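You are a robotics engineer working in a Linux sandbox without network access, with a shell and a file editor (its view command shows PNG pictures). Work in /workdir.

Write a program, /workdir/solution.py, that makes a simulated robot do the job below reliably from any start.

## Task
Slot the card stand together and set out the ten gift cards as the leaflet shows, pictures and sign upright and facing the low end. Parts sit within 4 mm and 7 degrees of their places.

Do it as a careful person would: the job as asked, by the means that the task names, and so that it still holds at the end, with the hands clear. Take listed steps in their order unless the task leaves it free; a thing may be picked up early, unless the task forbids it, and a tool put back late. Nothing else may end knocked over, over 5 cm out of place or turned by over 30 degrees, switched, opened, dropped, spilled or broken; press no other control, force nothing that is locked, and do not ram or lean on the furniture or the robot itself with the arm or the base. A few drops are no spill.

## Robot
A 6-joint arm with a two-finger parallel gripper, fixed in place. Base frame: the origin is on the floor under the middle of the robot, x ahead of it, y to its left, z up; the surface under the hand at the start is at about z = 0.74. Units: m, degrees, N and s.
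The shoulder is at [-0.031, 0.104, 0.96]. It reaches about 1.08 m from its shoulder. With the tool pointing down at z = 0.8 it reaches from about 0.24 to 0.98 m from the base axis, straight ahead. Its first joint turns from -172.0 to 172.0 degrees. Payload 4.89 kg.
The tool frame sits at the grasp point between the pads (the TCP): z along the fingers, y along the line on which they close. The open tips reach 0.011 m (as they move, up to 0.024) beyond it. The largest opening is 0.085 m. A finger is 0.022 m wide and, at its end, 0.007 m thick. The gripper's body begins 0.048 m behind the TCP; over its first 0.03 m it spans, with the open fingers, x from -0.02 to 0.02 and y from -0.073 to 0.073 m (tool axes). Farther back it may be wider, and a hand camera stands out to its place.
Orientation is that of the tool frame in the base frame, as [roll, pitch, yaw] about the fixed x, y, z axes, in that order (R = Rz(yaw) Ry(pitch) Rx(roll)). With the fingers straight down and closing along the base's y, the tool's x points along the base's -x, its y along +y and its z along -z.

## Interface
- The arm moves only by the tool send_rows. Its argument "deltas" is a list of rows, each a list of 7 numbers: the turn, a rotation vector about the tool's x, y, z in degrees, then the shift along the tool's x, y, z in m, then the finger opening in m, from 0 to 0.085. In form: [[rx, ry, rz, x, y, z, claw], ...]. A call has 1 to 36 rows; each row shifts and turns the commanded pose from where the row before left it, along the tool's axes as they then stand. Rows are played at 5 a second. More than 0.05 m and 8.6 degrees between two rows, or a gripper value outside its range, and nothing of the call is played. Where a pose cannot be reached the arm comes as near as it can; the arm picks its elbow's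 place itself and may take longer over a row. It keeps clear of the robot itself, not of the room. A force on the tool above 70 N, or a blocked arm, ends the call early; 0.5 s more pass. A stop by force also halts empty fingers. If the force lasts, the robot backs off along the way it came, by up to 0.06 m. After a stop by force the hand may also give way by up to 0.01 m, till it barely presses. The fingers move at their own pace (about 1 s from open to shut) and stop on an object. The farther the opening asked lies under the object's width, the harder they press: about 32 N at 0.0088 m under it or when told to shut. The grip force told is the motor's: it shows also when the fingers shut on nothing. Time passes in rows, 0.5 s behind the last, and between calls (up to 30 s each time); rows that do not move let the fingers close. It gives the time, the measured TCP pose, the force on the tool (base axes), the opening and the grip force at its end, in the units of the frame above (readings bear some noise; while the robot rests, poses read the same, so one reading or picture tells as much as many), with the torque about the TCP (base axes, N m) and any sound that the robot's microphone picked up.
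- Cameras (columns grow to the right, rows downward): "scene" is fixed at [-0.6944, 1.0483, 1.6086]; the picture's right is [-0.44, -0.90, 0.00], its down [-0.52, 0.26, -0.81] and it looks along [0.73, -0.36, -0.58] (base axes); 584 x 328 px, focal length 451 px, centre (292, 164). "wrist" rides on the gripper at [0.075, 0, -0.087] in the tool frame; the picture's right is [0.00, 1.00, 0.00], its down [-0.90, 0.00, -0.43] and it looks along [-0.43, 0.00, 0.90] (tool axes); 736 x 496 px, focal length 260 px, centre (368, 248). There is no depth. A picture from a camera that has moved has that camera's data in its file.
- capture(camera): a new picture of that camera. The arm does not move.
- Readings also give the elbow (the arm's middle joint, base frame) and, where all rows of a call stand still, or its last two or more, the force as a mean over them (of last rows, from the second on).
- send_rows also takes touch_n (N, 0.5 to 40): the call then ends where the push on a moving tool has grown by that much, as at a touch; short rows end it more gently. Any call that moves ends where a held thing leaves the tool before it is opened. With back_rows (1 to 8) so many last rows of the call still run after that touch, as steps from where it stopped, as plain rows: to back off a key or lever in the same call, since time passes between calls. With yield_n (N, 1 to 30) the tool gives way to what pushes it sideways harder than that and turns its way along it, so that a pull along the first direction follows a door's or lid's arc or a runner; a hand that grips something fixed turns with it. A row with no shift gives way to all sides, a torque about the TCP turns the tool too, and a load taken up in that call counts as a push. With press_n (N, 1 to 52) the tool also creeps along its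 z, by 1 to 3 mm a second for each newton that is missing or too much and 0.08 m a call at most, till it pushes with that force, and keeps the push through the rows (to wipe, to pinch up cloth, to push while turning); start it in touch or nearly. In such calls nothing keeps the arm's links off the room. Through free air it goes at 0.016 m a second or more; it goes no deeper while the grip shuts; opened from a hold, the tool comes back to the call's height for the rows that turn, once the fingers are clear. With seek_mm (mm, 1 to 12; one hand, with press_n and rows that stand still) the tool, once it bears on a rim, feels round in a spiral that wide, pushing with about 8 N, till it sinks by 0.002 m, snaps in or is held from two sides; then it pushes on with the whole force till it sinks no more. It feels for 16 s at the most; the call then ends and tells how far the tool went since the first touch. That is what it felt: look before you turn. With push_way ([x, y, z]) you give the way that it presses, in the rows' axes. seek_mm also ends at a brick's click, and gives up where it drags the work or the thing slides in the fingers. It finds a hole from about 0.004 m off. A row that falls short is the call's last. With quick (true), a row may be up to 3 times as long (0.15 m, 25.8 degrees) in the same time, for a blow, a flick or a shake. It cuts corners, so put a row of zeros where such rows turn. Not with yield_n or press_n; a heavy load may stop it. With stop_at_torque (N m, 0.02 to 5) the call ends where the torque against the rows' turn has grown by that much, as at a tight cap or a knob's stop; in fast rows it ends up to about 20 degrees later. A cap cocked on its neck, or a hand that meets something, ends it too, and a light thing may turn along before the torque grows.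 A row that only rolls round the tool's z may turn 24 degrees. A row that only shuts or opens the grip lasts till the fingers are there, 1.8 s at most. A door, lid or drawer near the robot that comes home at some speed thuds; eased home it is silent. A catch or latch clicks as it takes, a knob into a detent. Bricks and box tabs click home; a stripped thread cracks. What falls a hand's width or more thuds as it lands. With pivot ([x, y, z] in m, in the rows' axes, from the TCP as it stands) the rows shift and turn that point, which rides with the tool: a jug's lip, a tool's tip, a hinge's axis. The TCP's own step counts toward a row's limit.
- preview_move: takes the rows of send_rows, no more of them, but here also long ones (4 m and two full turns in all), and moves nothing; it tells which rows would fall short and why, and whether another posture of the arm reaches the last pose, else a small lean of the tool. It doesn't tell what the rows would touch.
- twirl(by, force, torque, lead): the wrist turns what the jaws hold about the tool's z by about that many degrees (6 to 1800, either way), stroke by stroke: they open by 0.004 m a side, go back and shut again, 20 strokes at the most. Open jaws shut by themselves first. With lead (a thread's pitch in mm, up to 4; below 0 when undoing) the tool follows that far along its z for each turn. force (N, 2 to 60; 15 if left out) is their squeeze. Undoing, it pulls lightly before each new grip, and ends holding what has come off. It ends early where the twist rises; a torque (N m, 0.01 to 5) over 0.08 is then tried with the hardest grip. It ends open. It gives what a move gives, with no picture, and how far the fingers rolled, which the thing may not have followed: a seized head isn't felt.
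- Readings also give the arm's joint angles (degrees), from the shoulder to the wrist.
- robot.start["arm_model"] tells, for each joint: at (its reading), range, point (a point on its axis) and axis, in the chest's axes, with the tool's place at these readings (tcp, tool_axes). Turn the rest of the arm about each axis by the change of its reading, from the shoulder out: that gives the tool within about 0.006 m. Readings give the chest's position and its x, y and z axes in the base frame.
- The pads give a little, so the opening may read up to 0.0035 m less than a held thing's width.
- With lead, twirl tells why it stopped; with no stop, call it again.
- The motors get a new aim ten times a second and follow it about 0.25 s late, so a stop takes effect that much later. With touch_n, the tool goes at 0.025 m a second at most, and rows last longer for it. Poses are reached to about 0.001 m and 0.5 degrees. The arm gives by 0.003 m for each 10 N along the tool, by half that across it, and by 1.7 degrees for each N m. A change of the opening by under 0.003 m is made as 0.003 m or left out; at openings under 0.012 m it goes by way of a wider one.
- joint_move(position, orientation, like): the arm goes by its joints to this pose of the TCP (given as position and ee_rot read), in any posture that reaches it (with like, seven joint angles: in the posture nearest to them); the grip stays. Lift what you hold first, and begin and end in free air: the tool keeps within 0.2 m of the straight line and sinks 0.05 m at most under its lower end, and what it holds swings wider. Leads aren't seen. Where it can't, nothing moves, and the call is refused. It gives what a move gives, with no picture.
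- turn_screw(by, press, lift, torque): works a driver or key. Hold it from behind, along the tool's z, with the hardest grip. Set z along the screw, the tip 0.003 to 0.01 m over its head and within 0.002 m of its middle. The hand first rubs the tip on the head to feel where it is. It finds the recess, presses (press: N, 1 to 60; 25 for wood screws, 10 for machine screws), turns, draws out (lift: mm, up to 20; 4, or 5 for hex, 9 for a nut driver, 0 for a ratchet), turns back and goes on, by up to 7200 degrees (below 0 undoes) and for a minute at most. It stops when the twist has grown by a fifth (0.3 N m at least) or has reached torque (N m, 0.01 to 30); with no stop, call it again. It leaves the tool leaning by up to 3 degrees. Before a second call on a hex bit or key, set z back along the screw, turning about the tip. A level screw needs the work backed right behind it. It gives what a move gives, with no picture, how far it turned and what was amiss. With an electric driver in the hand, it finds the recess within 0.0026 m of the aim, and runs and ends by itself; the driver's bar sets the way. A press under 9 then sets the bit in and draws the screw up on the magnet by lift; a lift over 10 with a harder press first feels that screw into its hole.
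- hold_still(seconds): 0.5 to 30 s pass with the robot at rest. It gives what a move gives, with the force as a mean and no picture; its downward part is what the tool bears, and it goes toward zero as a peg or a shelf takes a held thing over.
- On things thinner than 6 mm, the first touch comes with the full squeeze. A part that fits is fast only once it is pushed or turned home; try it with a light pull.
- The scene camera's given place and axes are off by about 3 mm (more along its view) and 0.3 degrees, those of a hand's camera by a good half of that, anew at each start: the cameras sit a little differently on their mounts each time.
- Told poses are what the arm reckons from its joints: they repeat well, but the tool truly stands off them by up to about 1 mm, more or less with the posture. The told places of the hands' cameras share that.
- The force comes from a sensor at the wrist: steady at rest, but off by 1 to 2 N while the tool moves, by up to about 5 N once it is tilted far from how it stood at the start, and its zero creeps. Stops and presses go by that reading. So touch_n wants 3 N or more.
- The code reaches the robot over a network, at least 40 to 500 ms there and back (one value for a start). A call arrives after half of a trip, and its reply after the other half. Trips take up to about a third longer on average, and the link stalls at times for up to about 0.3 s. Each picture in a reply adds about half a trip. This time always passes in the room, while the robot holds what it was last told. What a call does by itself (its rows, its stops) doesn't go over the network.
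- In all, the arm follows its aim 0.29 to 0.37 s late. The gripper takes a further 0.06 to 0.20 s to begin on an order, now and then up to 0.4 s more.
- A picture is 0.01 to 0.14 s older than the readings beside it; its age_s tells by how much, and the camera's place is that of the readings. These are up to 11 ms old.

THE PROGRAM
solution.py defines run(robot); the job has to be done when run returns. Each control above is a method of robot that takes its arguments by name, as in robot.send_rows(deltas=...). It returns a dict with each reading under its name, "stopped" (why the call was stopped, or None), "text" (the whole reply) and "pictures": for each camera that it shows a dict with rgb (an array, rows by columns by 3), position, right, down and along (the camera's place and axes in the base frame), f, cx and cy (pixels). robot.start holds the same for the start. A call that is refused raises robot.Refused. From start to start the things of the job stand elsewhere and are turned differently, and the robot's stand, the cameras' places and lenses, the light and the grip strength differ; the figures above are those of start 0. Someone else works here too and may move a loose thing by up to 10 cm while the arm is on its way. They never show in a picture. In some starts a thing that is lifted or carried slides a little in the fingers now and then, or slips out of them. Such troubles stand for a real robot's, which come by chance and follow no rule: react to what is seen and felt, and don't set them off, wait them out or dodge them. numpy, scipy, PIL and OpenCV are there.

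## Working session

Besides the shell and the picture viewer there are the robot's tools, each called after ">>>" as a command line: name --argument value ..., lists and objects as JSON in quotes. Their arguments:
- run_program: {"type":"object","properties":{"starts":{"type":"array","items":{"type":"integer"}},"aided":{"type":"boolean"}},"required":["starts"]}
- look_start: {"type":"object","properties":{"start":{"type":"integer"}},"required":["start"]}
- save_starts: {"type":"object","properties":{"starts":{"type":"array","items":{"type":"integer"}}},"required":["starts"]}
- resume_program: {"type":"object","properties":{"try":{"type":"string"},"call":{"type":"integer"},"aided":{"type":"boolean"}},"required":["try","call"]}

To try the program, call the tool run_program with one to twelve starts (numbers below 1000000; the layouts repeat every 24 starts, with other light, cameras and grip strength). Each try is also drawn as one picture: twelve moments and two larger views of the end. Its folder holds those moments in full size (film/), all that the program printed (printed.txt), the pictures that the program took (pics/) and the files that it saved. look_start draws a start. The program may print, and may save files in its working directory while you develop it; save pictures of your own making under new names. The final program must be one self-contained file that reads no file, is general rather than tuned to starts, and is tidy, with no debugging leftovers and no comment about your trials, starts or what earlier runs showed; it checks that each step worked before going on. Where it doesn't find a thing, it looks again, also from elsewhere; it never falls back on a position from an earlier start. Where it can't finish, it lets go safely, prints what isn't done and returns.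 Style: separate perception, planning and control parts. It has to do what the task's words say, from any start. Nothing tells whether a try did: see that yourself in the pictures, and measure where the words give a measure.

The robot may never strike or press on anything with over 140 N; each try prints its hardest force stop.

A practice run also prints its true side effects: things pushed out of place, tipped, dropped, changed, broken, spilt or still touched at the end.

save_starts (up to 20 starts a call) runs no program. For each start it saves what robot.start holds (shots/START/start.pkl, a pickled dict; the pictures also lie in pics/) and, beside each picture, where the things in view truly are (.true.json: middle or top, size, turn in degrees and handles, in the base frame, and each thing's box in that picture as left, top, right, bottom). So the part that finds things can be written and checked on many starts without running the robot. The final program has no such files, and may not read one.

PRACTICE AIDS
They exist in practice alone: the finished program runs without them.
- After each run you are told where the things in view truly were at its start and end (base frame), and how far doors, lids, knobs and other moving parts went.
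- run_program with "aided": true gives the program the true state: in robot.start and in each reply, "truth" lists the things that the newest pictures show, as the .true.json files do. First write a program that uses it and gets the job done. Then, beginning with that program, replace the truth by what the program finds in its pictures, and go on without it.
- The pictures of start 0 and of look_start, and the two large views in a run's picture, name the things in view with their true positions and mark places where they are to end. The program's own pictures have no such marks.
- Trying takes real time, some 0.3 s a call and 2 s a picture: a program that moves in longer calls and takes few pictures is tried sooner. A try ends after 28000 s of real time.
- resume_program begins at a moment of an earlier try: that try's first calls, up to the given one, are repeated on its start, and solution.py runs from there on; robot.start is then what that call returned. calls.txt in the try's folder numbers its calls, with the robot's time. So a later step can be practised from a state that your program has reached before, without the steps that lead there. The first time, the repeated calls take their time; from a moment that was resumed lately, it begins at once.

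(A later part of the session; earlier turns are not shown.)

>>> run_program --starts '[40,41,42,43,44,45,46,47,48,49,50,51]' --aided true

```text
start 40: the program ran to its end; ended at 3844 s after 1359 calls; force stops 0; side effects: cs back on the floor; picture: runs/024_start40/film.png
truly, at the start (base frame, m): stepped side middle [0.115, 0.564, 0.814], turned -135.0 degrees; stepped side middle [0.239, 0.44, 0.814], turned 45.0 degrees; three slot rail middle [0.432, 0.395, 0.765], turned 45.0 degrees; four slot rail middle [0.472, 0.356, 0.765], turned 45.0 degrees; socket rail middle [0.377, 0.409, 0.765], turned -138.0 degrees; pink gift card middle [0.06, 0.859, 0.802], turned -45.0 degrees; green gift card middle [0.043, 0.7, 0.802], turned -45.0 degrees; yellow gift card middle [0.104, 0.903, 0.802], turned -45.0 degrees; blue gift card middle [-0.001, 0.657, 0.802], turned -45.0 degrees; purple gift card middle [0.016, 0.815, 0.802], turned -45.0 degrees; orange gift card middle [0.174, 0.832, 0.802], turned -45.0 degrees; teal gift card middle [-0.072, 0.727, 0.802], turned -45.0 degrees; red gift card middle [0.131, 0.788, 0.802], turned -45.0 degrees; black gift card middle [-0.028, 0.771, 0.802], turned -45.0 degrees; white gift card middle [0.087, 0.744, 0.802], turned -45.0 degrees; stand sign middle [0.469, 0.271, 0.775], turned -135.0 degrees
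truly, at the end (base frame, m): stepped side middle [0.23, 0.696, 0.814], turned -45.0 degrees; stepped side middle [0.371, 0.554, 0.814], turned -45.0 degrees; three slot rail middle [0.267, 0.592, 0.785], turned 135.0 degrees; four slot rail middle [0.3, 0.625, 0.827], turned -45.0 degrees; pink gift card middle [0.22, 0.642, 0.826], turned -45.0 degrees; green gift card middle [0.267, 0.592, 0.826], turned -45.0 degrees; yellow gift card middle [0.043, 0.702, 0.802], turned -45.0 degrees; blue gift card middle [-0.072, 0.727, 0.802], turned -45.0 degrees; purple gift card middle [-0.027, 0.772, 0.802], turned -45.0 degrees; orange gift card middle [0.0, 0.657, 0.802], turned -45.0 degrees; teal gift card middle [0.016, 0.815, 0.802], turned -45.0 degrees; red gift card middle [0.086, 0.744, 0.803], turned -45.0 degrees; black gift card middle [0.131, 0.788, 0.802], turned -45.0 degrees; white gift card middle [0.174, 0.832, 0.803], turned -45.0 degrees; stand sign middle [0.469, 0.271, 0.775], turned -135.0 degrees; butterfly pick middle [0.437, 0.401, 0.759], turned 135.0 degrees
left side: it does not go in
backing off: the fingers did not close on it
right butterfly: it does not go in
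left butterfly: it is not where it should be
socket rail: it is no longer where it was
red card: the fingers did not close on it
white card: it is not where it should be
black card: the fingers did not close on it
socket rail: it was not found
socket rail: the fingers did not close on it
socket rail: it was not found
left butterfly: it is no longer where it was
white card: the fingers did not close on it
socket rail: it was not found
not done: socket rail, red card, black card, white card, blue card, purple card, orange card, teal card, yellow card, left butterfly, right butterfly, sign
calls 1359 views 417 real 5526

start 41: the program ran to its end; ended at 9548 s after 2997 calls; force stops 0; side effects: none; picture: runs/024_start41/film.png
truly, at the start (base frame, m): stepped side middle [0.48, 0.418, 0.814], turned -180.0 degrees; stepped side middle [0.48, 0.242, 0.814], turned 0.0 degrees; three slot rail middle [0.585, 0.074, 0.765], turned 0.0 degrees; four slot rail middle [0.585, 0.018, 0.765], turned 0.0 degrees; socket rail middle [0.51, 0.326, 0.765], turned 91.0 degrees; pink gift card middle [0.65, 0.665, 0.802], turned -90.0 degrees; green gift card middle [0.525, 0.565, 0.802], turned -90.0 degrees; yellow gift card middle [0.712, 0.665, 0.802], turned -90.0 degrees; blue gift card middle [0.464, 0.565, 0.802], turned -90.0 degrees; purple gift card middle [0.587, 0.665, 0.802], turned -90.0 degrees; orange gift card middle [0.712, 0.565, 0.802], turned -90.0 degrees; teal gift card middle [0.464, 0.665, 0.802], turned -90.0 degrees; red gift card middle [0.65, 0.565, 0.802], turned -90.0 degrees; black gift card middle [0.526, 0.665, 0.802], turned -90.0 degrees; white gift card middle [0.588, 0.565, 0.802], turned -90.0 degrees;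 stand sign middle [0.523, -0.04, 0.775], turned -180.0 degrees
truly, at the end (base frame, m): stepped side middle [0.664, 0.47, 0.772], turned -89.0 degrees; stepped side middle [0.655, 0.282, 0.77], turned 134.0 degrees; three slot rail middle [0.615, 0.34, 0.783], turned 86.0 degrees; four slot rail middle [0.487, 0.33, 0.777], turned -86.0 degrees; socket rail middle [0.704, 0.425, 0.785], turned 89.0 degrees; pink gift card middle [0.651, 0.663, 0.802], turned -90.0 degrees; green gift card middle [0.527, 0.567, 0.802], turned -90.0 degrees; yellow gift card middle [0.713, 0.665, 0.802], turned -90.0 degrees; blue gift card middle [0.647, 0.565, 0.802], turned -90.0 degrees; purple gift card middle [0.519, 0.663, 0.802], turned -90.0 degrees; orange gift card middle [0.585, 0.665, 0.802], turned -90.0 degrees; teal gift card middle [0.436, 0.787, 0.741], turned 93.0 degrees; red gift card middle [0.694, 0.101, 0.756], turned 1.0 degrees; black gift card middle [0.589, 0.567, 0.802], turned -90.0 degrees; white gift card middle [0.465, 0.564, 0.802], turned -90.0 degrees; stand sign middle [0.523, -0.04, 0.775], turned 180.0 degrees
left side: it does not go in
backing off: the fingers did not close on it
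red card: it does not go in
backing off: it does not go in
red card: it does not go in
backing off: it does not go in
red card: it is caught
white card: it does not go in
backing off: it does not go in
white card: it does not go in
backing off: it does not go in
white card: it does not go in
backing off: it does not go in
teal card: it found nothing to stand on
backing off: it does not go in
left side: it is no longer where it was
four slot rail: it is no longer where it was
blue card: it is no longer where it was
purple card: it is no longer where it was
left side: it was not found
right side: it is no longer where it was
socket rail: it is no longer where it was
red card: it is no longer where it was
black card: it is no longer where it was
white card: it is no longer where it was
orange card: it is no longer where it was
socket rail: it was not found
socket rail: it was not found
black card: it is no longer where it was
socket rail: it is no longer where it was
three slot rail: it is no longer where it was
blue card: it is no longer where it was
purple card: it is no longer where it was
orange card: it is no longer where it was
black card: it is no longer where it was
white card: it is no longer where it was
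red card: it does not go in
backing off: it does not go in
purple card: it is no longer where it was
black card: the fingers met something on their way to it
teal card: it is no longer where it was
red card: it slipped out of the fingers
teal card: it is no longer where it was
teal card: it was not found
teal card: it was not found
red card: it slipped out of the fingers
left butterfly: it is no longer where it was
purple card: the fingers met something on their way to it
purple card: it does not go in
backing off: the fingers did not close on it
orange card: it is no longer where it was
purple card: it slipped out of the fingers
not done: left side, right side, socket rail, four slot rail, three slot rail, red card, black card, white card, blue card, purple card, orange card, teal card, pink card, green card, yellow card, left butterfly, right butterfly, sign
calls 2997 views 905 real 13946

start 42: the program ran to its end; ended at 1122 s after 492 calls; force stops 0; side effects: none; picture: runs/024_start42/film.png
truly, at the start (base frame, m): stepped side middle [0.115, 0.635, 0.814], turned -135.0 degrees; stepped side middle [0.239, 0.511, 0.814], turned 45.0 degrees; three slot rail middle [0.173, 0.526, 0.765], turned -47.0 degrees; four slot rail middle [0.472, 0.426, 0.765], turned 45.0 degrees; socket rail middle [0.392, 0.506, 0.765], turned 45.0 degrees; pink gift card middle [0.06, 0.93, 0.802], turned -45.0 degrees; green gift card middle [0.043, 0.771, 0.802], turned -45.0 degrees; yellow gift card middle [0.104, 0.973, 0.802], turned -45.0 degrees; blue gift card middle [-0.001, 0.727, 0.802], turned -45.0 degrees; purple gift card middle [0.016, 0.886, 0.802], turned -45.0 degrees; orange gift card middle [0.174, 0.903, 0.802], turned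 -45.0 degrees; teal gift card middle [-0.072, 0.798, 0.802], turned -45.0 degrees; red gift card middle [0.131, 0.859, 0.802], turned -45.0 degrees; black gift card middle [-0.028, 0.842, 0.802], turned -45.0 degrees; white gift card middle [0.087, 0.815, 0.802], turned -45.0 degrees; stand sign middle [0.469, 0.342, 0.775], turned -135.0 degrees
truly, at the end (base frame, m): stepped side middle [0.23, 0.766, 0.814], turned -45.0 degrees; stepped side middle [0.371, 0.624, 0.814], turned -45.0 degrees; three slot rail middle [0.267, 0.661, 0.785], turned -45.0 degrees; four slot rail middle [0.3, 0.695, 0.827], turned 135.0 degrees; socket rail middle [0.333, 0.728, 0.869], turned 135.0 degrees; pink gift card middle [0.219, 0.711, 0.826], turned -45.0 degrees; green gift card middle [0.268, 0.662, 0.826], turned -45.0 degrees; yellow gift card middle [0.318, 0.614, 0.826], turned -45.0 degrees; blue gift card middle [0.228, 0.769, 0.868], turned -45.0 degrees; purple gift card middle [0.278, 0.72, 0.868], turned -45.0 degrees; orange gift card middle [0.326, 0.671, 0.868], turned -45.0 degrees; teal gift card middle [0.374, 0.623, 0.868], turned -45.0 degrees; red gift card middle [0.287, 0.778, 0.91], turned -45.0 degrees; black gift card middle [0.334, 0.73, 0.91], turned -45.0 degrees; white gift card middle [0.384, 0.681, 0.91], turned -45.0 degrees; stand sign middle [0.241, 0.636, 0.775], turned -45.0 degrees
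right side: it does not go in
backing off: the fingers did not close on it
the stand is built and filled
calls 492 views 113 real 2470

start 43: the program ran to its end; ended at 2424 s after 1063 calls; force stops 0; side effects: none; picture: runs/024_start43/film.png
truly, at the start (base frame, m): stepped side middle [0.48, 0.368, 0.814], turned -180.0 degrees; stepped side middle [0.48, 0.192, 0.814], turned 0.0 degrees; three slot rail middle [0.585, 0.024, 0.765], turned 0.0 degrees; four slot rail middle [0.585, -0.032, 0.765], turned 0.0 degrees; socket rail middle [0.585, 0.08, 0.765], turned 0.0 degrees; pink gift card middle [0.65, 0.615, 0.802], turned -90.0 degrees; green gift card middle [0.526, 0.515, 0.802], turned -90.0 degrees; yellow gift card middle [0.712, 0.615, 0.802], turned -90.0 degrees; blue gift card middle [0.463, 0.515, 0.802], turned -90.0 degrees; purple gift card middle [0.588, 0.615, 0.802], turned -90.0 degrees; orange gift card middle [0.712, 0.515, 0.802], turned -90.0 degrees; teal gift card middle [0.464, 0.615, 0.802], turned -90.0 degrees; red gift card middle [0.65, 0.515, 0.802], turned -90.0 degrees; black gift card middle [0.525, 0.615, 0.802], turned -90.0 degrees; white gift card middle [0.588, 0.515, 0.802], turned -90.0 degrees; stand sign middle [0.523, -0.09, 0.775], turned -180.0 degrees
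truly, at the end (base frame, m): stepped side middle [0.656, 0.38, 0.814], turned -90.0 degrees; stepped side middle [0.654, 0.18, 0.814], turned -90.0 degrees; three slot rail middle [0.609, 0.28, 0.785], turned 90.0 degrees; four slot rail middle [0.655, 0.28, 0.827], turned -90.0 degrees; socket rail middle [0.702, 0.28, 0.869], turned 89.0 degrees; pink gift card middle [0.611, 0.349, 0.826], turned -90.0 degrees; green gift card middle [0.61, 0.281, 0.826], turned -90.0 degrees; yellow gift card middle [0.61, 0.211, 0.826], turned -90.0 degrees; blue gift card middle [0.656, 0.384, 0.868], turned -90.0 degrees; purple gift card middle [0.653, 0.314, 0.868], turned -90.0 degrees; orange gift card middle [0.658, 0.245, 0.868], turned -90.0 degrees; teal gift card middle [0.657, 0.176, 0.868], turned -90.0 degrees; red gift card middle [0.703, 0.349, 0.91], turned -91.0 degrees; black gift card middle [0.702, 0.279, 0.91], turned -91.0 degrees; white gift card middle [0.699, 0.21, 0.91], turned -91.0 degrees; stand sign middle [0.57, 0.281, 0.775], turned -90.0 degrees
left side: it does not go in
backing off: the fingers did not close on it
purple card: it does not go in
backing off: it does not go in
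left butterfly: it is not where it should be
sign: it does not go in
backing off: it does not go in
sign: it does not go in
backing off: it does not go in
not done: left butterfly
calls 1063 views 235 real 4712

start 44: the program ran to its end; ended at 6587 s after 2788 calls; force stops 0; side effects: none; picture: runs/024_start44/film.png
truly, at the start (base frame, m): stepped side middle [0.53, 0.418, 0.814], turned -180.0 degrees; stepped side middle [0.53, 0.242, 0.814], turned 0.0 degrees; three slot rail middle [0.635, 0.074, 0.765], turned 0.0 degrees; four slot rail middle [0.635, 0.018, 0.765], turned 0.0 degrees; socket rail middle [0.635, 0.13, 0.765], turned 0.0 degrees; pink gift card middle [0.7, 0.665, 0.802], turned -90.0 degrees; green gift card middle [0.576, 0.565, 0.802], turned -90.0 degrees; yellow gift card middle [0.762, 0.665, 0.802], turned -90.0 degrees; blue gift card middle [0.513, 0.565, 0.802], turned -90.0 degrees; purple gift card middle [0.638, 0.665, 0.802], turned -90.0 degrees; orange gift card middle [0.762, 0.565, 0.802], turned -90.0 degrees; teal gift card middle [0.514, 0.665, 0.802], turned -90.0 degrees; red gift card middle [0.7, 0.565, 0.802], turned -90.0 degrees; black gift card middle [0.575, 0.665, 0.802], turned -90.0 degrees; white gift card middle [0.638, 0.565, 0.802], turned -90.0 degrees; stand sign middle [0.573, -0.04, 0.775], turned -180.0 degrees
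truly, at the end (base frame, m): stepped side middle [0.704, 0.431, 0.814], turned -90.0 degrees; stepped side middle [0.705, 0.231, 0.814], turned -90.0 degrees; three slot rail middle [0.657, 0.331, 0.785], turned 90.0 degrees; four slot rail middle [0.704, 0.331, 0.827], turned 90.0 degrees; socket rail middle [0.751, 0.331, 0.869], turned 90.0 degrees; pink gift card middle [0.66, 0.401, 0.826], turned -90.0 degrees; green gift card middle [0.66, 0.33, 0.826], turned -90.0 degrees; yellow gift card middle [0.66, 0.262, 0.826], turned -90.0 degrees; blue gift card middle [0.707, 0.434, 0.868], turned -90.0 degrees; purple gift card middle [0.707, 0.365, 0.868], turned -90.0 degrees; orange gift card middle [0.707, 0.298, 0.868], turned -90.0 degrees; teal gift card middle [0.704, 0.227, 0.868], turned -90.0 degrees; red gift card middle [0.754, 0.401, 0.91], turned -90.0 degrees; black gift card middle [0.754, 0.331, 0.91], turned -90.0 degrees; white gift card middle [0.754, 0.263, 0.91], turned -90.0 degrees; stand sign middle [0.612, -0.039, 0.781], turned -180.0 degrees
left side: it does not go in
backing off: the fingers did not close on it
left side: the fingers did not close on it
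left side: the fingers did not close on it
left side: the fingers did not close on it
left side: it is not where it should be
sign: it does not go in
backing off: it does not go in
sign: it does not go in
backing off: it does not go in
sign: it does not go in
backing off: it does not go in
sign: it does not go in
backing off: it does not go in
sign: it does not go in
backing off: it does not go in
sign: it does not go in
backing off: it does not go in
sign: it does not go in
backing off: it does not go in
sign: it does not go in
backing off: it does not go in
sign: it does not go in
backing off: it does not go in
sign: it does not go in
backing off: it does not go in
sign: it does not go in
backing off: it does not go in
sign: it does not go in
not done: sign
calls 2788 views 566 real 12671

start 45: the program ran to its end; ended at 2285 s after 905 calls; force stops 0; side effects: none; picture: runs/024_start45/film.png
truly, at the start (base frame, m): stepped side middle [0.115, 0.635, 0.814], turned -135.0 degrees; stepped side middle [0.239, 0.511, 0.814], turned 45.0 degrees; three slot rail middle [0.432, 0.466, 0.765], turned 45.0 degrees; four slot rail middle [0.472, 0.426, 0.765], turned 45.0 degrees; socket rail middle [0.392, 0.506, 0.765], turned 45.0 degrees; pink gift card middle [0.06, 0.93, 0.802], turned -45.0 degrees; green gift card middle [0.043, 0.771, 0.802], turned -45.0 degrees; yellow gift card middle [0.104, 0.973, 0.802], turned -45.0 degrees; blue gift card middle [-0.001, 0.727, 0.802], turned -45.0 degrees; purple gift card middle [0.016, 0.886, 0.802], turned -45.0 degrees; orange gift card middle [0.174, 0.903, 0.802], turned -45.0 degrees; teal gift card middle [-0.072, 0.798, 0.802], turned -45.0 degrees; red gift card middle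 [0.131, 0.859, 0.802], turned -45.0 degrees; black gift card middle [-0.028, 0.842, 0.802], turned -45.0 degrees; white gift card middle [0.087, 0.815, 0.802], turned -45.0 degrees; stand sign middle [0.469, 0.342, 0.775], turned -135.0 degrees
truly, at the end (base frame, m): stepped side middle [0.23, 0.767, 0.814], turned -45.0 degrees; stepped side middle [0.371, 0.625, 0.814], turned -45.0 degrees; three slot rail middle [0.267, 0.663, 0.785], turned 135.0 degrees; four slot rail middle [0.301, 0.696, 0.827], turned 135.0 degrees; socket rail middle [0.334, 0.729, 0.869], turned 135.0 degrees; pink gift card middle [0.221, 0.714, 0.826], turned -45.0 degrees; green gift card middle [0.268, 0.664, 0.826], turned -45.0 degrees; yellow gift card middle [0.316, 0.615, 0.826], turned -45.0 degrees; blue gift card middle [0.231, 0.771, 0.868], turned -45.0 degrees; purple gift card middle [0.277, 0.721, 0.868], turned -45.0 degrees; orange gift card middle [0.328, 0.673, 0.868], turned -45.0 degrees; teal gift card middle [0.375, 0.624, 0.868], turned -45.0 degrees; red gift card middle [0.288, 0.779, 0.91], turned -45.0 degrees; black gift card middle [0.335, 0.731, 0.91], turned -45.0 degrees; white gift card middle [0.383, 0.679, 0.91], turned -45.0 degrees; stand sign middle [0.24, 0.637, 0.775], turned -45.0 degrees
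left side: it does not go in
backing off: the fingers did not close on it
right side: it does not go in
backing off: the fingers did not close on it
black card: it does not go in
teal card: it does not go in
backing off: the fingers did not close on it
the stand is built and filled
calls 905 views 194 real 4568

start 46: the program ran to its end; ended at 1274 s after 569 calls; force stops 0; side effects: none; picture: runs/024_start46/film.png
truly, at the start (base frame, m): stepped side middle [0.115, 0.564, 0.814], turned -135.0 degrees; stepped side middle [0.239, 0.44, 0.814], turned 45.0 degrees; three slot rail middle [0.432, 0.395, 0.765], turned 45.0 degrees; four slot rail middle [0.472, 0.356, 0.765], turned 45.0 degrees; socket rail middle [0.37, 0.405, 0.765], turned -140.0 degrees; pink gift card middle [0.06, 0.859, 0.802], turned -45.0 degrees; green gift card middle [0.043, 0.7, 0.802], turned -45.0 degrees; yellow gift card middle [0.104, 0.903, 0.802], turned -45.0 degrees; blue gift card middle [-0.001, 0.657, 0.802], turned -45.0 degrees; purple gift card middle [0.016, 0.815, 0.802], turned -45.0 degrees; orange gift card middle [0.174, 0.832, 0.802], turned -45.0 degrees; teal gift card middle [-0.072, 0.727, 0.802], turned -45.0 degrees; red gift card middle [0.131, 0.788, 0.802], turned -45.0 degrees; black gift card middle [-0.028, 0.771, 0.802], turned -45.0 degrees; white gift card middle [0.087, 0.744, 0.802], turned -45.0 degrees; stand sign middle [0.469, 0.271, 0.775], turned -135.0 degrees
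truly, at the end (base frame, m): stepped side middle [0.23, 0.696, 0.814], turned -45.0 degrees; stepped side middle [0.371, 0.555, 0.814], turned -45.0 degrees; three slot rail middle [0.267, 0.592, 0.785], turned -45.0 degrees; four slot rail middle [0.3, 0.625, 0.827], turned -45.0 degrees; socket rail middle [0.333, 0.658, 0.869], turned -45.0 degrees; pink gift card middle [0.22, 0.642, 0.826], turned -45.0 degrees; green gift card middle [0.269, 0.592, 0.826], turned -45.0 degrees; yellow gift card middle [0.317, 0.544, 0.826], turned -45.0 degrees; blue gift card middle [0.228, 0.7, 0.868], turned -45.0 degrees; purple gift card middle [0.278, 0.651, 0.868], turned -45.0 degrees; orange gift card middle [0.326, 0.602, 0.868], turned -45.0 degrees; teal gift card middle [0.375, 0.554, 0.868], turned -45.0 degrees; red gift card middle [0.286, 0.708, 0.91], turned -45.0 degrees; black gift card middle [0.335, 0.66, 0.91], turned -45.0 degrees; white gift card middle [0.383, 0.611, 0.91], turned -45.0 degrees; stand sign middle [0.24, 0.566, 0.775], turned -45.0 degrees
right side: it does not go in
backing off: the fingers did not close on it
socket rail: it is not where it should be
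three slot rail: its notches do not take the sides
the stand is built and filled
calls 569 views 128 real 2743

start 47: the program ran to its end; ended at 1298 s after 586 calls; force stops 0; side effects: none; picture: runs/024_start47/film.png
truly, at the start (base frame, m): stepped side middle [0.15, 0.6, 0.814], turned -135.0 degrees; stepped side middle [0.274, 0.475, 0.814], turned 45.0 degrees; three slot rail middle [0.467, 0.431, 0.765], turned 45.0 degrees; four slot rail middle [0.507, 0.391, 0.765], turned 45.0 degrees; socket rail middle [0.428, 0.47, 0.765], turned 45.0 degrees; pink gift card middle [0.095, 0.894, 0.802], turned -45.0 degrees; green gift card middle [0.078, 0.736, 0.802], turned -45.0 degrees; yellow gift card middle [0.139, 0.938, 0.802], turned -45.0 degrees; blue gift card middle [0.034, 0.692, 0.802], turned -45.0 degrees; purple gift card middle [0.051, 0.85, 0.802], turned -45.0 degrees; orange gift card middle [0.21, 0.867, 0.802], turned -45.0 degrees; teal gift card middle [-0.036, 0.763, 0.802], turned -45.0 degrees; red gift card middle [0.166, 0.823, 0.802], turned -45.0 degrees; black gift card middle [0.007, 0.806, 0.802], turned -45.0 degrees; white gift card middle [0.122, 0.78, 0.802], turned -45.0 degrees; stand sign middle [0.504, 0.306, 0.775], turned -135.0 degrees
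truly, at the end (base frame, m): stepped side middle [0.265, 0.731, 0.814], turned -45.0 degrees; stepped side middle [0.406, 0.59, 0.814], turned -45.0 degrees; three slot rail middle [0.303, 0.628, 0.785], turned 135.0 degrees; four slot rail middle [0.336, 0.661, 0.827], turned -45.0 degrees; socket rail middle [0.369, 0.694, 0.869], turned 135.0 degrees; pink gift card middle [0.256, 0.677, 0.826], turned -45.0 degrees; green gift card middle [0.304, 0.629, 0.826], turned -45.0 degrees; yellow gift card middle [0.353, 0.58, 0.826], turned -45.0 degrees; blue gift card middle [0.262, 0.735, 0.868], turned -45.0 degrees; purple gift card middle [0.313, 0.688, 0.868], turned -45.0 degrees; orange gift card middle [0.362, 0.639, 0.868], turned -45.0 degrees; teal gift card middle [0.411, 0.59, 0.868], turned -45.0 degrees; red gift card middle [0.322, 0.745, 0.91], turned -45.0 degrees; black gift card middle [0.37, 0.696, 0.91], turned -45.0 degrees; white gift card middle [0.419, 0.647, 0.91], turned -45.0 degrees; stand sign middle [0.276, 0.601, 0.775], turned -45.0 degrees
right side: it does not go in
backing off: it slipped out of the fingers
teal card: it slipped out of the fingers
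the stand is built and filled
calls 586 views 133 real 2949

start 48: the program ran to its end; ended at 2553 s after 1011 calls; force stops 0; side effects: none; picture: runs/024_start48/film.png
truly, at the start (base frame, m): stepped side middle [0.15, 0.6, 0.814], turned -135.0 degrees; stepped side middle [0.274, 0.475, 0.814], turned 45.0 degrees; three slot rail middle [0.467, 0.431, 0.765], turned 45.0 degrees; four slot rail middle [0.507, 0.391, 0.765], turned 45.0 degrees; socket rail middle [0.428, 0.47, 0.765], turned 45.0 degrees; pink gift card middle [0.095, 0.894, 0.802], turned -45.0 degrees; green gift card middle [0.078, 0.736, 0.802], turned -45.0 degrees; yellow gift card middle [0.139, 0.938, 0.802], turned -45.0 degrees; blue gift card middle [0.034, 0.692, 0.802], turned -45.0 degrees; purple gift card middle [0.051, 0.85, 0.802], turned -45.0 degrees; orange gift card middle [0.21, 0.867, 0.802], turned -45.0 degrees; teal gift card middle [-0.036, 0.763, 0.802], turned -45.0 degrees; red gift card middle [0.166, 0.823, 0.802], turned -45.0 degrees; black gift card middle [0.007, 0.806, 0.802], turned -45.0 degrees; white gift card middle [0.122, 0.78, 0.802], turned -45.0 degrees; stand sign middle [0.504, 0.306, 0.775], turned -135.0 degrees
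truly, at the end (base frame, m): stepped side middle [0.265, 0.733, 0.814], turned -45.0 degrees; stepped side middle [0.405, 0.591, 0.814], turned -45.0 degrees; three slot rail middle [0.302, 0.63, 0.785], turned 135.0 degrees; four slot rail middle [0.336, 0.662, 0.827], turned -45.0 degrees; socket rail middle [0.369, 0.695, 0.869], turned 135.0 degrees; pink gift card middle [0.256, 0.68, 0.826], turned -45.0 degrees; green gift card middle [0.303, 0.631, 0.826], turned -45.0 degrees; yellow gift card middle [0.351, 0.582, 0.826], turned -45.0 degrees; blue gift card middle [0.265, 0.736, 0.868], turned -45.0 degrees; purple gift card middle [0.313, 0.689, 0.868], turned -45.0 degrees; orange gift card middle [0.361, 0.64, 0.868], turned -45.0 degrees; teal gift card middle [0.411, 0.589, 0.868], turned -45.0 degrees; red gift card middle [0.322, 0.746, 0.91], turned -45.0 degrees; black gift card middle [0.37, 0.696, 0.91], turned -45.0 degrees; white gift card middle [0.419, 0.647, 0.91], turned -45.0 degrees; stand sign middle [0.275, 0.602, 0.775], turned -45.0 degrees
left side: it does not go in
backing off: the fingers did not close on it
right side: it does not go in
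backing off: the fingers did not close on it
red card: it does not go in
backing off: it is not where it should be
green card: it does not go in
backing off: it does not go in
yellow card: it does not go in
backing off: the fingers did not close on it
the stand is built and filled
calls 1011 views 212 real 4978

start 49: the program ran to its end; ended at 1712 s after 632 calls; force stops 0; side effects: none; picture: runs/024_start49/film.png
truly, at the start (base frame, m): stepped side middle [0.221, 0.6, 0.814], turned -135.0 degrees; stepped side middle [0.345, 0.475, 0.814], turned 45.0 degrees; three slot rail middle [0.538, 0.431, 0.765], turned 45.0 degrees; four slot rail middle [0.578, 0.391, 0.765], turned 45.0 degrees; socket rail middle [0.499, 0.47, 0.765], turned 45.0 degrees; pink gift card middle [0.166, 0.894, 0.802], turned -45.0 degrees; green gift card middle [0.149, 0.736, 0.802], turned -45.0 degrees; yellow gift card middle [0.21, 0.938, 0.802], turned -45.0 degrees; blue gift card middle [0.105, 0.692, 0.802], turned -45.0 degrees; purple gift card middle [0.122, 0.85, 0.802], turned -45.0 degrees; orange gift card middle [0.28, 0.867, 0.802], turned -45.0 degrees; teal gift card middle [0.034, 0.763, 0.802], turned -45.0 degrees; red gift card middle [0.237, 0.823, 0.802], turned -45.0 degrees; black gift card middle [0.078, 0.806, 0.802], turned -45.0 degrees; white gift card middle [0.193, 0.78, 0.802], turned -45.0 degrees; stand sign middle [0.575, 0.306, 0.775], turned -135.0 degrees
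truly, at the end (base frame, m): stepped side middle [0.335, 0.731, 0.814], turned -45.0 degrees; stepped side middle [0.477, 0.589, 0.814], turned -45.0 degrees; three slot rail middle [0.372, 0.627, 0.785], turned -45.0 degrees; four slot rail middle [0.406, 0.66, 0.827], turned -45.0 degrees; socket rail middle [0.439, 0.693, 0.869], turned 135.0 degrees; pink gift card middle [0.326, 0.677, 0.826], turned -45.0 degrees; green gift card middle [0.374, 0.628, 0.826], turned -45.0 degrees; yellow gift card middle [0.423, 0.58, 0.826], turned -45.0 degrees; blue gift card middle [0.331, 0.731, 0.868], turned -45.0 degrees; purple gift card middle [0.384, 0.686, 0.868], turned -45.0 degrees; orange gift card middle [0.432, 0.637, 0.868], turned -45.0 degrees; teal gift card middle [0.481, 0.589, 0.868], turned -45.0 degrees; red gift card middle [0.394, 0.742, 0.916], turned -46.0 degrees; black gift card middle [0.437, 0.691, 0.91], turned -45.0 degrees; white gift card middle [0.49, 0.646, 0.91], turned -45.0 degrees; stand sign middle [0.347, 0.6, 0.775], turned -45.0 degrees
right side: it does not go in
backing off: the fingers did not close on it
right side: the fingers did not close on it
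right side: the fingers did not close on it
right side: the fingers did not close on it
right side: the fingers did not close on it
right side: it slipped out of the fingers
right side: it is not where it should be
left butterfly: it is not where it should be
the stand is built and filled
calls 632 views 144 real 3274

start 50: the program ran to its end; ended at 2339 s after 1046 calls; force stops 0; side effects: none; picture: runs/024_start50/film.png
truly, at the start (base frame, m): stepped side middle [0.185, 0.564, 0.814], turned -135.0 degrees; stepped side middle [0.31, 0.44, 0.814], turned 45.0 degrees; three slot rail middle [0.503, 0.395, 0.765], turned 45.0 degrees; four slot rail middle [0.542, 0.356, 0.765], turned 45.0 degrees; socket rail middle [0.463, 0.435, 0.765], turned 45.0 degrees; pink gift card middle [0.131, 0.859, 0.802], turned -45.0 degrees; green gift card middle [0.114, 0.7, 0.802], turned -45.0 degrees; yellow gift card middle [0.174, 0.903, 0.802], turned -45.0 degrees; blue gift card middle [0.07, 0.656, 0.802], turned -45.0 degrees; purple gift card middle [0.087, 0.815, 0.802], turned -45.0 degrees; orange gift card middle [0.245, 0.832, 0.802], turned -45.0 degrees; teal gift card middle [-0.001, 0.727, 0.802], turned -45.0 degrees; red gift card middle [0.201, 0.788, 0.802], turned -45.0 degrees; black gift card middle [0.043, 0.771, 0.802], turned -45.0 degrees; white gift card middle [0.157, 0.744, 0.802], turned -45.0 degrees; stand sign middle [0.54, 0.271, 0.775], turned -135.0 degrees
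truly, at the end (base frame, m): stepped side middle [0.301, 0.697, 0.814], turned -45.0 degrees; stepped side middle [0.442, 0.555, 0.814], turned -45.0 degrees; three slot rail middle [0.338, 0.593, 0.785], turned -45.0 degrees; four slot rail middle [0.371, 0.626, 0.827], turned -45.0 degrees; socket rail middle [0.404, 0.659, 0.869], turned 135.0 degrees; pink gift card middle [0.149, 0.821, 0.772], turned -46.0 degrees; green gift card middle [0.34, 0.594, 0.826], turned -45.0 degrees; yellow gift card middle [0.389, 0.545, 0.826], turned -45.0 degrees; blue gift card middle [0.3, 0.701, 0.868], turned -45.0 degrees; purple gift card middle [0.349, 0.652, 0.868], turned -45.0 degrees; orange gift card middle [0.397, 0.603, 0.868], turned -45.0 degrees; teal gift card middle [0.445, 0.555, 0.868], turned -45.0 degrees; red gift card middle [0.358, 0.71, 0.91], turned -45.0 degrees; black gift card middle [0.406, 0.661, 0.91], turned -45.0 degrees; white gift card middle [0.455, 0.612, 0.91], turned -45.0 degrees; stand sign middle [0.311, 0.566, 0.775], turned -45.0 degrees
left side: it does not go in
backing off: the fingers did not close on it
right side: it does not go in
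backing off: the fingers did not close on it
three slot rail: it slipped out of the fingers
black card: it does not go in
backing off: it does not go in
pink card: it does not go in
backing off: it does not go in
left butterfly: it slipped out of the fingers
right butterfly: it does not go in
not done: pink card
calls 1046 views 224 real 4555

start 51: the program ran to its end; ended at 1595 s after 619 calls; force stops 0; side effects: none; picture: runs/024_start51/film.png
truly, at the start (base frame, m): stepped side middle [0.291, 0.6, 0.814], turned -135.0 degrees; stepped side middle [0.416, 0.475, 0.814], turned 45.0 degrees; three slot rail middle [0.609, 0.431, 0.765], turned 45.0 degrees; four slot rail middle [0.648, 0.391, 0.765], turned 45.0 degrees; socket rail middle [0.569, 0.47, 0.765], turned 45.0 degrees; pink gift card middle [0.237, 0.894, 0.802], turned -45.0 degrees; green gift card middle [0.22, 0.736, 0.802], turned -45.0 degrees; yellow gift card middle [0.28, 0.938, 0.802], turned -45.0 degrees; blue gift card middle [0.176, 0.692, 0.802], turned -45.0 degrees; purple gift card middle [0.193, 0.85, 0.802], turned -45.0 degrees; orange gift card middle [0.351, 0.867, 0.802], turned -45.0 degrees; teal gift card middle [0.105, 0.763, 0.802], turned -45.0 degrees; red gift card middle [0.307, 0.823, 0.802], turned -45.0 degrees; black gift card middle [0.149, 0.806, 0.802], turned -45.0 degrees; white gift card middle [0.263, 0.78, 0.802], turned -45.0 degrees; stand sign middle [0.646, 0.306, 0.775], turned -135.0 degrees
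truly, at the end (base frame, m): stepped side middle [0.406, 0.73, 0.814], turned -45.0 degrees; stepped side middle [0.548, 0.589, 0.814], turned -45.0 degrees; three slot rail middle [0.444, 0.626, 0.785], turned -45.0 degrees; four slot rail middle [0.478, 0.66, 0.827], turned -45.0 degrees; socket rail middle [0.51, 0.692, 0.869], turned -45.0 degrees; pink gift card middle [0.396, 0.676, 0.826], turned -45.0 degrees; green gift card middle [0.445, 0.627, 0.826], turned -45.0 degrees; yellow gift card middle [0.494, 0.579, 0.826], turned -45.0 degrees; blue gift card middle [0.407, 0.735, 0.868], turned -45.0 degrees; purple gift card middle [0.456, 0.685, 0.868], turned -45.0 degrees; orange gift card middle [0.504, 0.637, 0.868], turned -45.0 degrees; teal gift card middle [0.552, 0.588, 0.868], turned -45.0 degrees; red gift card middle [0.463, 0.743, 0.91], turned -45.0 degrees; black gift card middle [0.511, 0.694, 0.91], turned -45.0 degrees; white gift card middle [0.561, 0.645, 0.91], turned -45.0 degrees; stand sign middle [0.418, 0.6, 0.775], turned -45.0 degrees
left side: it does not go in
backing off: the fingers did not close on it
teal card: it does not go in
backing off: the fingers did not close on it
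the stand is built and filled
calls 619 views 140 real 3409
```

```bash
cd /workdir; cat /tmp/sim/b9.out; grep FAIL /tmp/sim/b9.txt | cut -c1-150; grep -n "ASKEW\|SLIDE\|feel\|^==\|PRINT\|gripped\|stand \|lowered" runs/024_start42/notes.txt | sed -n 1,75p | cut -c1-170
```

```text
Sign 1 failed of 40
Side 0 failed of 40
Topper 1 failed of 60
Rail 2 failed of 60
Rail 41 FAIL three slot ([255, -59, -2], 90, 0) msm NO PLAN ['sign'] 25N 6s
Rail 44 FAIL socket rai ([43, 33, 83], 110, 23) msmsmsmsmsmsmsmsmsmsmsm  ['socket ra', 'four slot', 'three slo'] 26N 124s
Sign 22 FAIL sign       ([12, -64, 11], 142, 52) ms NO PLAN ['sign'] 28N 3s
Topper 48 FAIL left butte ([-11, -145, -2], 26, 85) msLsLsLsLsLsLsLsLsLsLsL  ['left butt'] 23N 29s
11:== left side move call 18
16:   gripped 6.1000000000000005 [ 0.1 -0.2  0.1]
20:   feel 28 [ 0.  0. -8.] -> [ 0.16 -0.07  0.16] F [-0.64 -0.21  0.7 ]
25:== right side move call 33
30:   gripped 6.1000000000000005 [ 0.2 -0.2  0.3]
32:   ASKEW [ 5.94  0.   -8.23  0.    0.04  0.  ]
35:   feel 43 [ 0.  0. -8.] -> [ 0.25  0.11 16.47] F [0.35 0.35 0.9 ]
36:   feel 45 [ 0.  -7.5 -3.5] -> [ 0.51 -7.67 16.37] F [-0.07  0.35  0.7 ]
37:   SLIDE#0 v16 [-16.25   5.75  15.75] [0.7  0.91 0.81] injected [ 5.94  0.   -0.35 -0.    0.04 -0.  ]
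38:   feel 55 [ 0.  0. -8.] -> [-0.14  0.18  8.77] F [0.21 0.07 0.8 ]
39:   feel 56 [-0.8  0.  -8. ] -> [-0.64 -0.03  8.77] F [ 0.35 -0.21  0.5 ]
40:   feel 57 [ 0.8  0.  -8. ] -> [0.71 0.22 8.87] F [-0.07 -0.21  0.1 ]
41:   feel 58 [-1.6  0.  -8. ] -> [-1.56 -0.76  8.57] F [ 0.28 -0.    0.3 ]
42:   feel 59 [ 1.6  0.  -8. ] -> [ 1.94 -0.56  8.62] F [ 0.35 -0.07  0.5 ]
43:   feel 60 [ 0.  -0.7 -8. ] -> [ 0.17 -1.09  8.62] F [ 0.57 -0.14  0.5 ]
44:   feel 61 [ 0.   0.7 -8. ] -> [0.04 0.36 8.62] F [ 0.07 -0.5   0.  ]
45:   feel 62 [-0.8 -0.7 -8. ] -> [-0.75 -1.12  8.62] F [ 0.14 -0.14  0.8 ]
46:   feel 63 [-0.8  0.7 -8. ] -> [-0.39  0.36  8.42] F [-0.   -0.28  0.8 ]
47:   feel 64 [ 0.8 -0.7 -8. ] -> [ 1.17 -0.39  8.62] F [ 0.21 -0.21  0.8 ]
48:   feel 66 [ 0.  -7.5 -3.5] -> [ 0.33 -7.38  8.47] F [-0.35  0.07  1.2 ]
49:   SLIDE#1 v20 [-11.5   15.75] [0.69 0.54] injected [22.19  0.   -0.38 -0.    0.04 -0.  ]
50:   feel 76 [ 0.8  0.7 -8. ] -> [0.74 0.7  8.83] F [ 0.14 -0.    0.8 ]
51:   feel 77 [-2.4  0.  -8. ] -> [-2.31  0.07  8.73] F [0.   0.42 0.3 ]
52:   feel 78 [ 2.4  0.  -8. ] -> [ 2.46 -0.32  8.65] F [ 0.14 -0.    0.6 ]
53:   feel 79 [-1.6 -0.7 -8. ] -> [-1.64 -0.73  8.45] F [ 0.42 -0.    1.  ]
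54:   feel 80 [-1.6  0.7 -8. ] -> [-1.77  0.54  8.65] F [ 0.07 -0.07  0.1 ]
55:   feel 81 [ 1.6 -0.7 -8. ] -> [ 1.47 -0.74  8.35] F [-0.57 -0.28  0.6 ]
56:   feel 82 [ 1.6  0.7 -8. ] -> [1.19 0.25 8.35] F [ 0.35 -0.5   0.3 ]
57:   feel 83 [-2.4 -0.7 -8. ] -> [-2.27 -0.94  8.35] F [-0.07 -0.07  0.3 ]
58:   feel 84 [-2.4  0.7 -8. ] -> [-2.84  0.33  8.45] F [ 0.35 -0.21  0.3 ]
59:   feel 85 [ 2.4 -0.7 -8. ] -> [ 2.25 -0.29  8.45] F [-0.07  0.07  0.6 ]
60:   feel 87 [ 0.  -7.5 -3.5] -> [-0.03 -7.49  8.45] F [ 0.42 -0.    1.4 ]
61:   SLIDE#2 v24 [] [] injected [33.69  0.   -0.43 -0.    0.04 -0.  ]
62:   feel 97 [ 2.4  0.7 -8. ] -> [2.18 0.9  8.5 ] F [-0.42  0.43  0.6 ]
63:   feel 98 [-3.2  0.  -8. ] -> [-3.16  0.57  8.52] F [0.07 0.07 0.7 ]
64:   feel 99 [ 3.2  0.  -8. ] -> [2.99 0.19 8.52] F [-0.35 -0.07  0.2 ]
65:   feel 100 [-3.2 -0.7 -8. ] -> [-3.34 -0.49  8.4 ] F [0.14 0.14 0.8 ]
66:   feel 101 [-3.2  0.7 -8. ] -> [-3.26  0.99  8.5 ] F [ 0.14 -0.    0.3 ]
67:   feel 102 [ 3.2 -0.7 -8. ] -> [ 3.03 -0.09  8.5 ] F [-0.35  0.21  1.  ]
68:   feel 103 [ 3.2  0.7 -8. ] -> [3.46 1.04 8.5 ] F [-0.35 -0.21  0.5 ]
69:   feel 104 [-4.  0. -8.] -> [-4.18  0.08  8.4 ] F [0.43 0.56 0.3 ]
70:   feel 105 [ 0.  -1.4 -8. ] -> [-0.3  -0.86  8.3 ] F [-0.14  0.71 -0.2 ]
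71:   feel 106 [ 0.   1.4 -8. ] -> [0.21 1.62 8.6 ] F [-0.14  0.28  0.8 ]
72:   feel 108 [ 0.  -7.5 -3.5] -> [ 0.42 -7.36  8.32] F [-0.21  0.21  1.1 ]
73:   SLIDE#3 v28 [] [] injected [33.69  0.   -0.61 -0.    0.04 -0.  ]
74:   feel 118 [ 4.  0. -8.] -> [ 3.91 -0.11  8.2 ] F [-0.35  0.21  0.6 ]
75:   feel 119 [-0.8 -1.4 -8. ] -> [-0.76 -1.51  8.4 ] F [-0.07  0.35  0.3 ]
76:   feel 120 [-0.8  1.4 -8. ] -> [-0.65  1.6   8.32] F [-0.07  0.07  0.4 ]
77:PRINT right side: it does not go in
78:   stand [-108.01 -124.     -3.5     0.      0.      0.  ] -0.08584072347300929 -8.592990582998206e-31
79:   lowered True 0.19363847719796468
80:   gripped 0.0 [-0.3  0.2  0. ]
81:PRINT backing off: the fingers did not close on it
82:== right side search call 128
97:== right side retrieve call 137
99:   gripped 6.1000000000000005 [-0.4  0.3  0.3]
101:   stand [-108.01 -124.     -3.5     0.      0.      0.  ] -0.0 -0.0
102:   lowered True 0.6946601100344196
103:   gripped 6.1000000000000005 [0.2 0.5 0.2]
104:   feel 148 [ 0.  0. -8.] -> [0.35 0.36 0.19] F [-0.28  0.    1.  ]
109:== right side move call 153
114:   gripped 6.1000000000000005 [0.2 0.6 0.9]
118:   feel 163 [ 0.  0. -8.] -> [0.17 0.3  0.37] F [ 0.07 -0.07  0.5 ]
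123:== socket rail move call 168
133:   gripped 24.0 [-1.  -0.2  2. ]
138:   feel 178 [ 4.5  2.2 -3. ] -> [3.27 2.77 6.72] F [-0.43 -0.42  0.8 ]
139:   feel 179 [ 0.   2.2 -7. ] -> [0.09 2.7  2.81] F [-0.85 -1.13  1.  ]
140:   feel 180 [ 0.  -0.6 -7. ] -> [0.02 0.37 0.22] F [-0.92  0.21  1.2 ]
150:== four slot rail move call 184
160:   gripped 24.0 [ 0.   0.3 -0.1]
165:   feel 194 [ 4.5  2.2 -3. ] -> [3.1  2.57 7.6 ] F [-0.85 -0.85  0.8 ]
166:   feel 195 [ 0.   2.2 -7. ] -> [-0.3   2.43  3.79] F [-0.85 -0.99  0.7 ]
167:   feel 196 [ 0.  -0.6 -7. ] -> [0.53 0.79 0.9 ] F [-1.27  3.26  1.2 ]
177:== three slot rail move call 200
187:   gripped 24.0 [-0.2  0.2  0.9]
```

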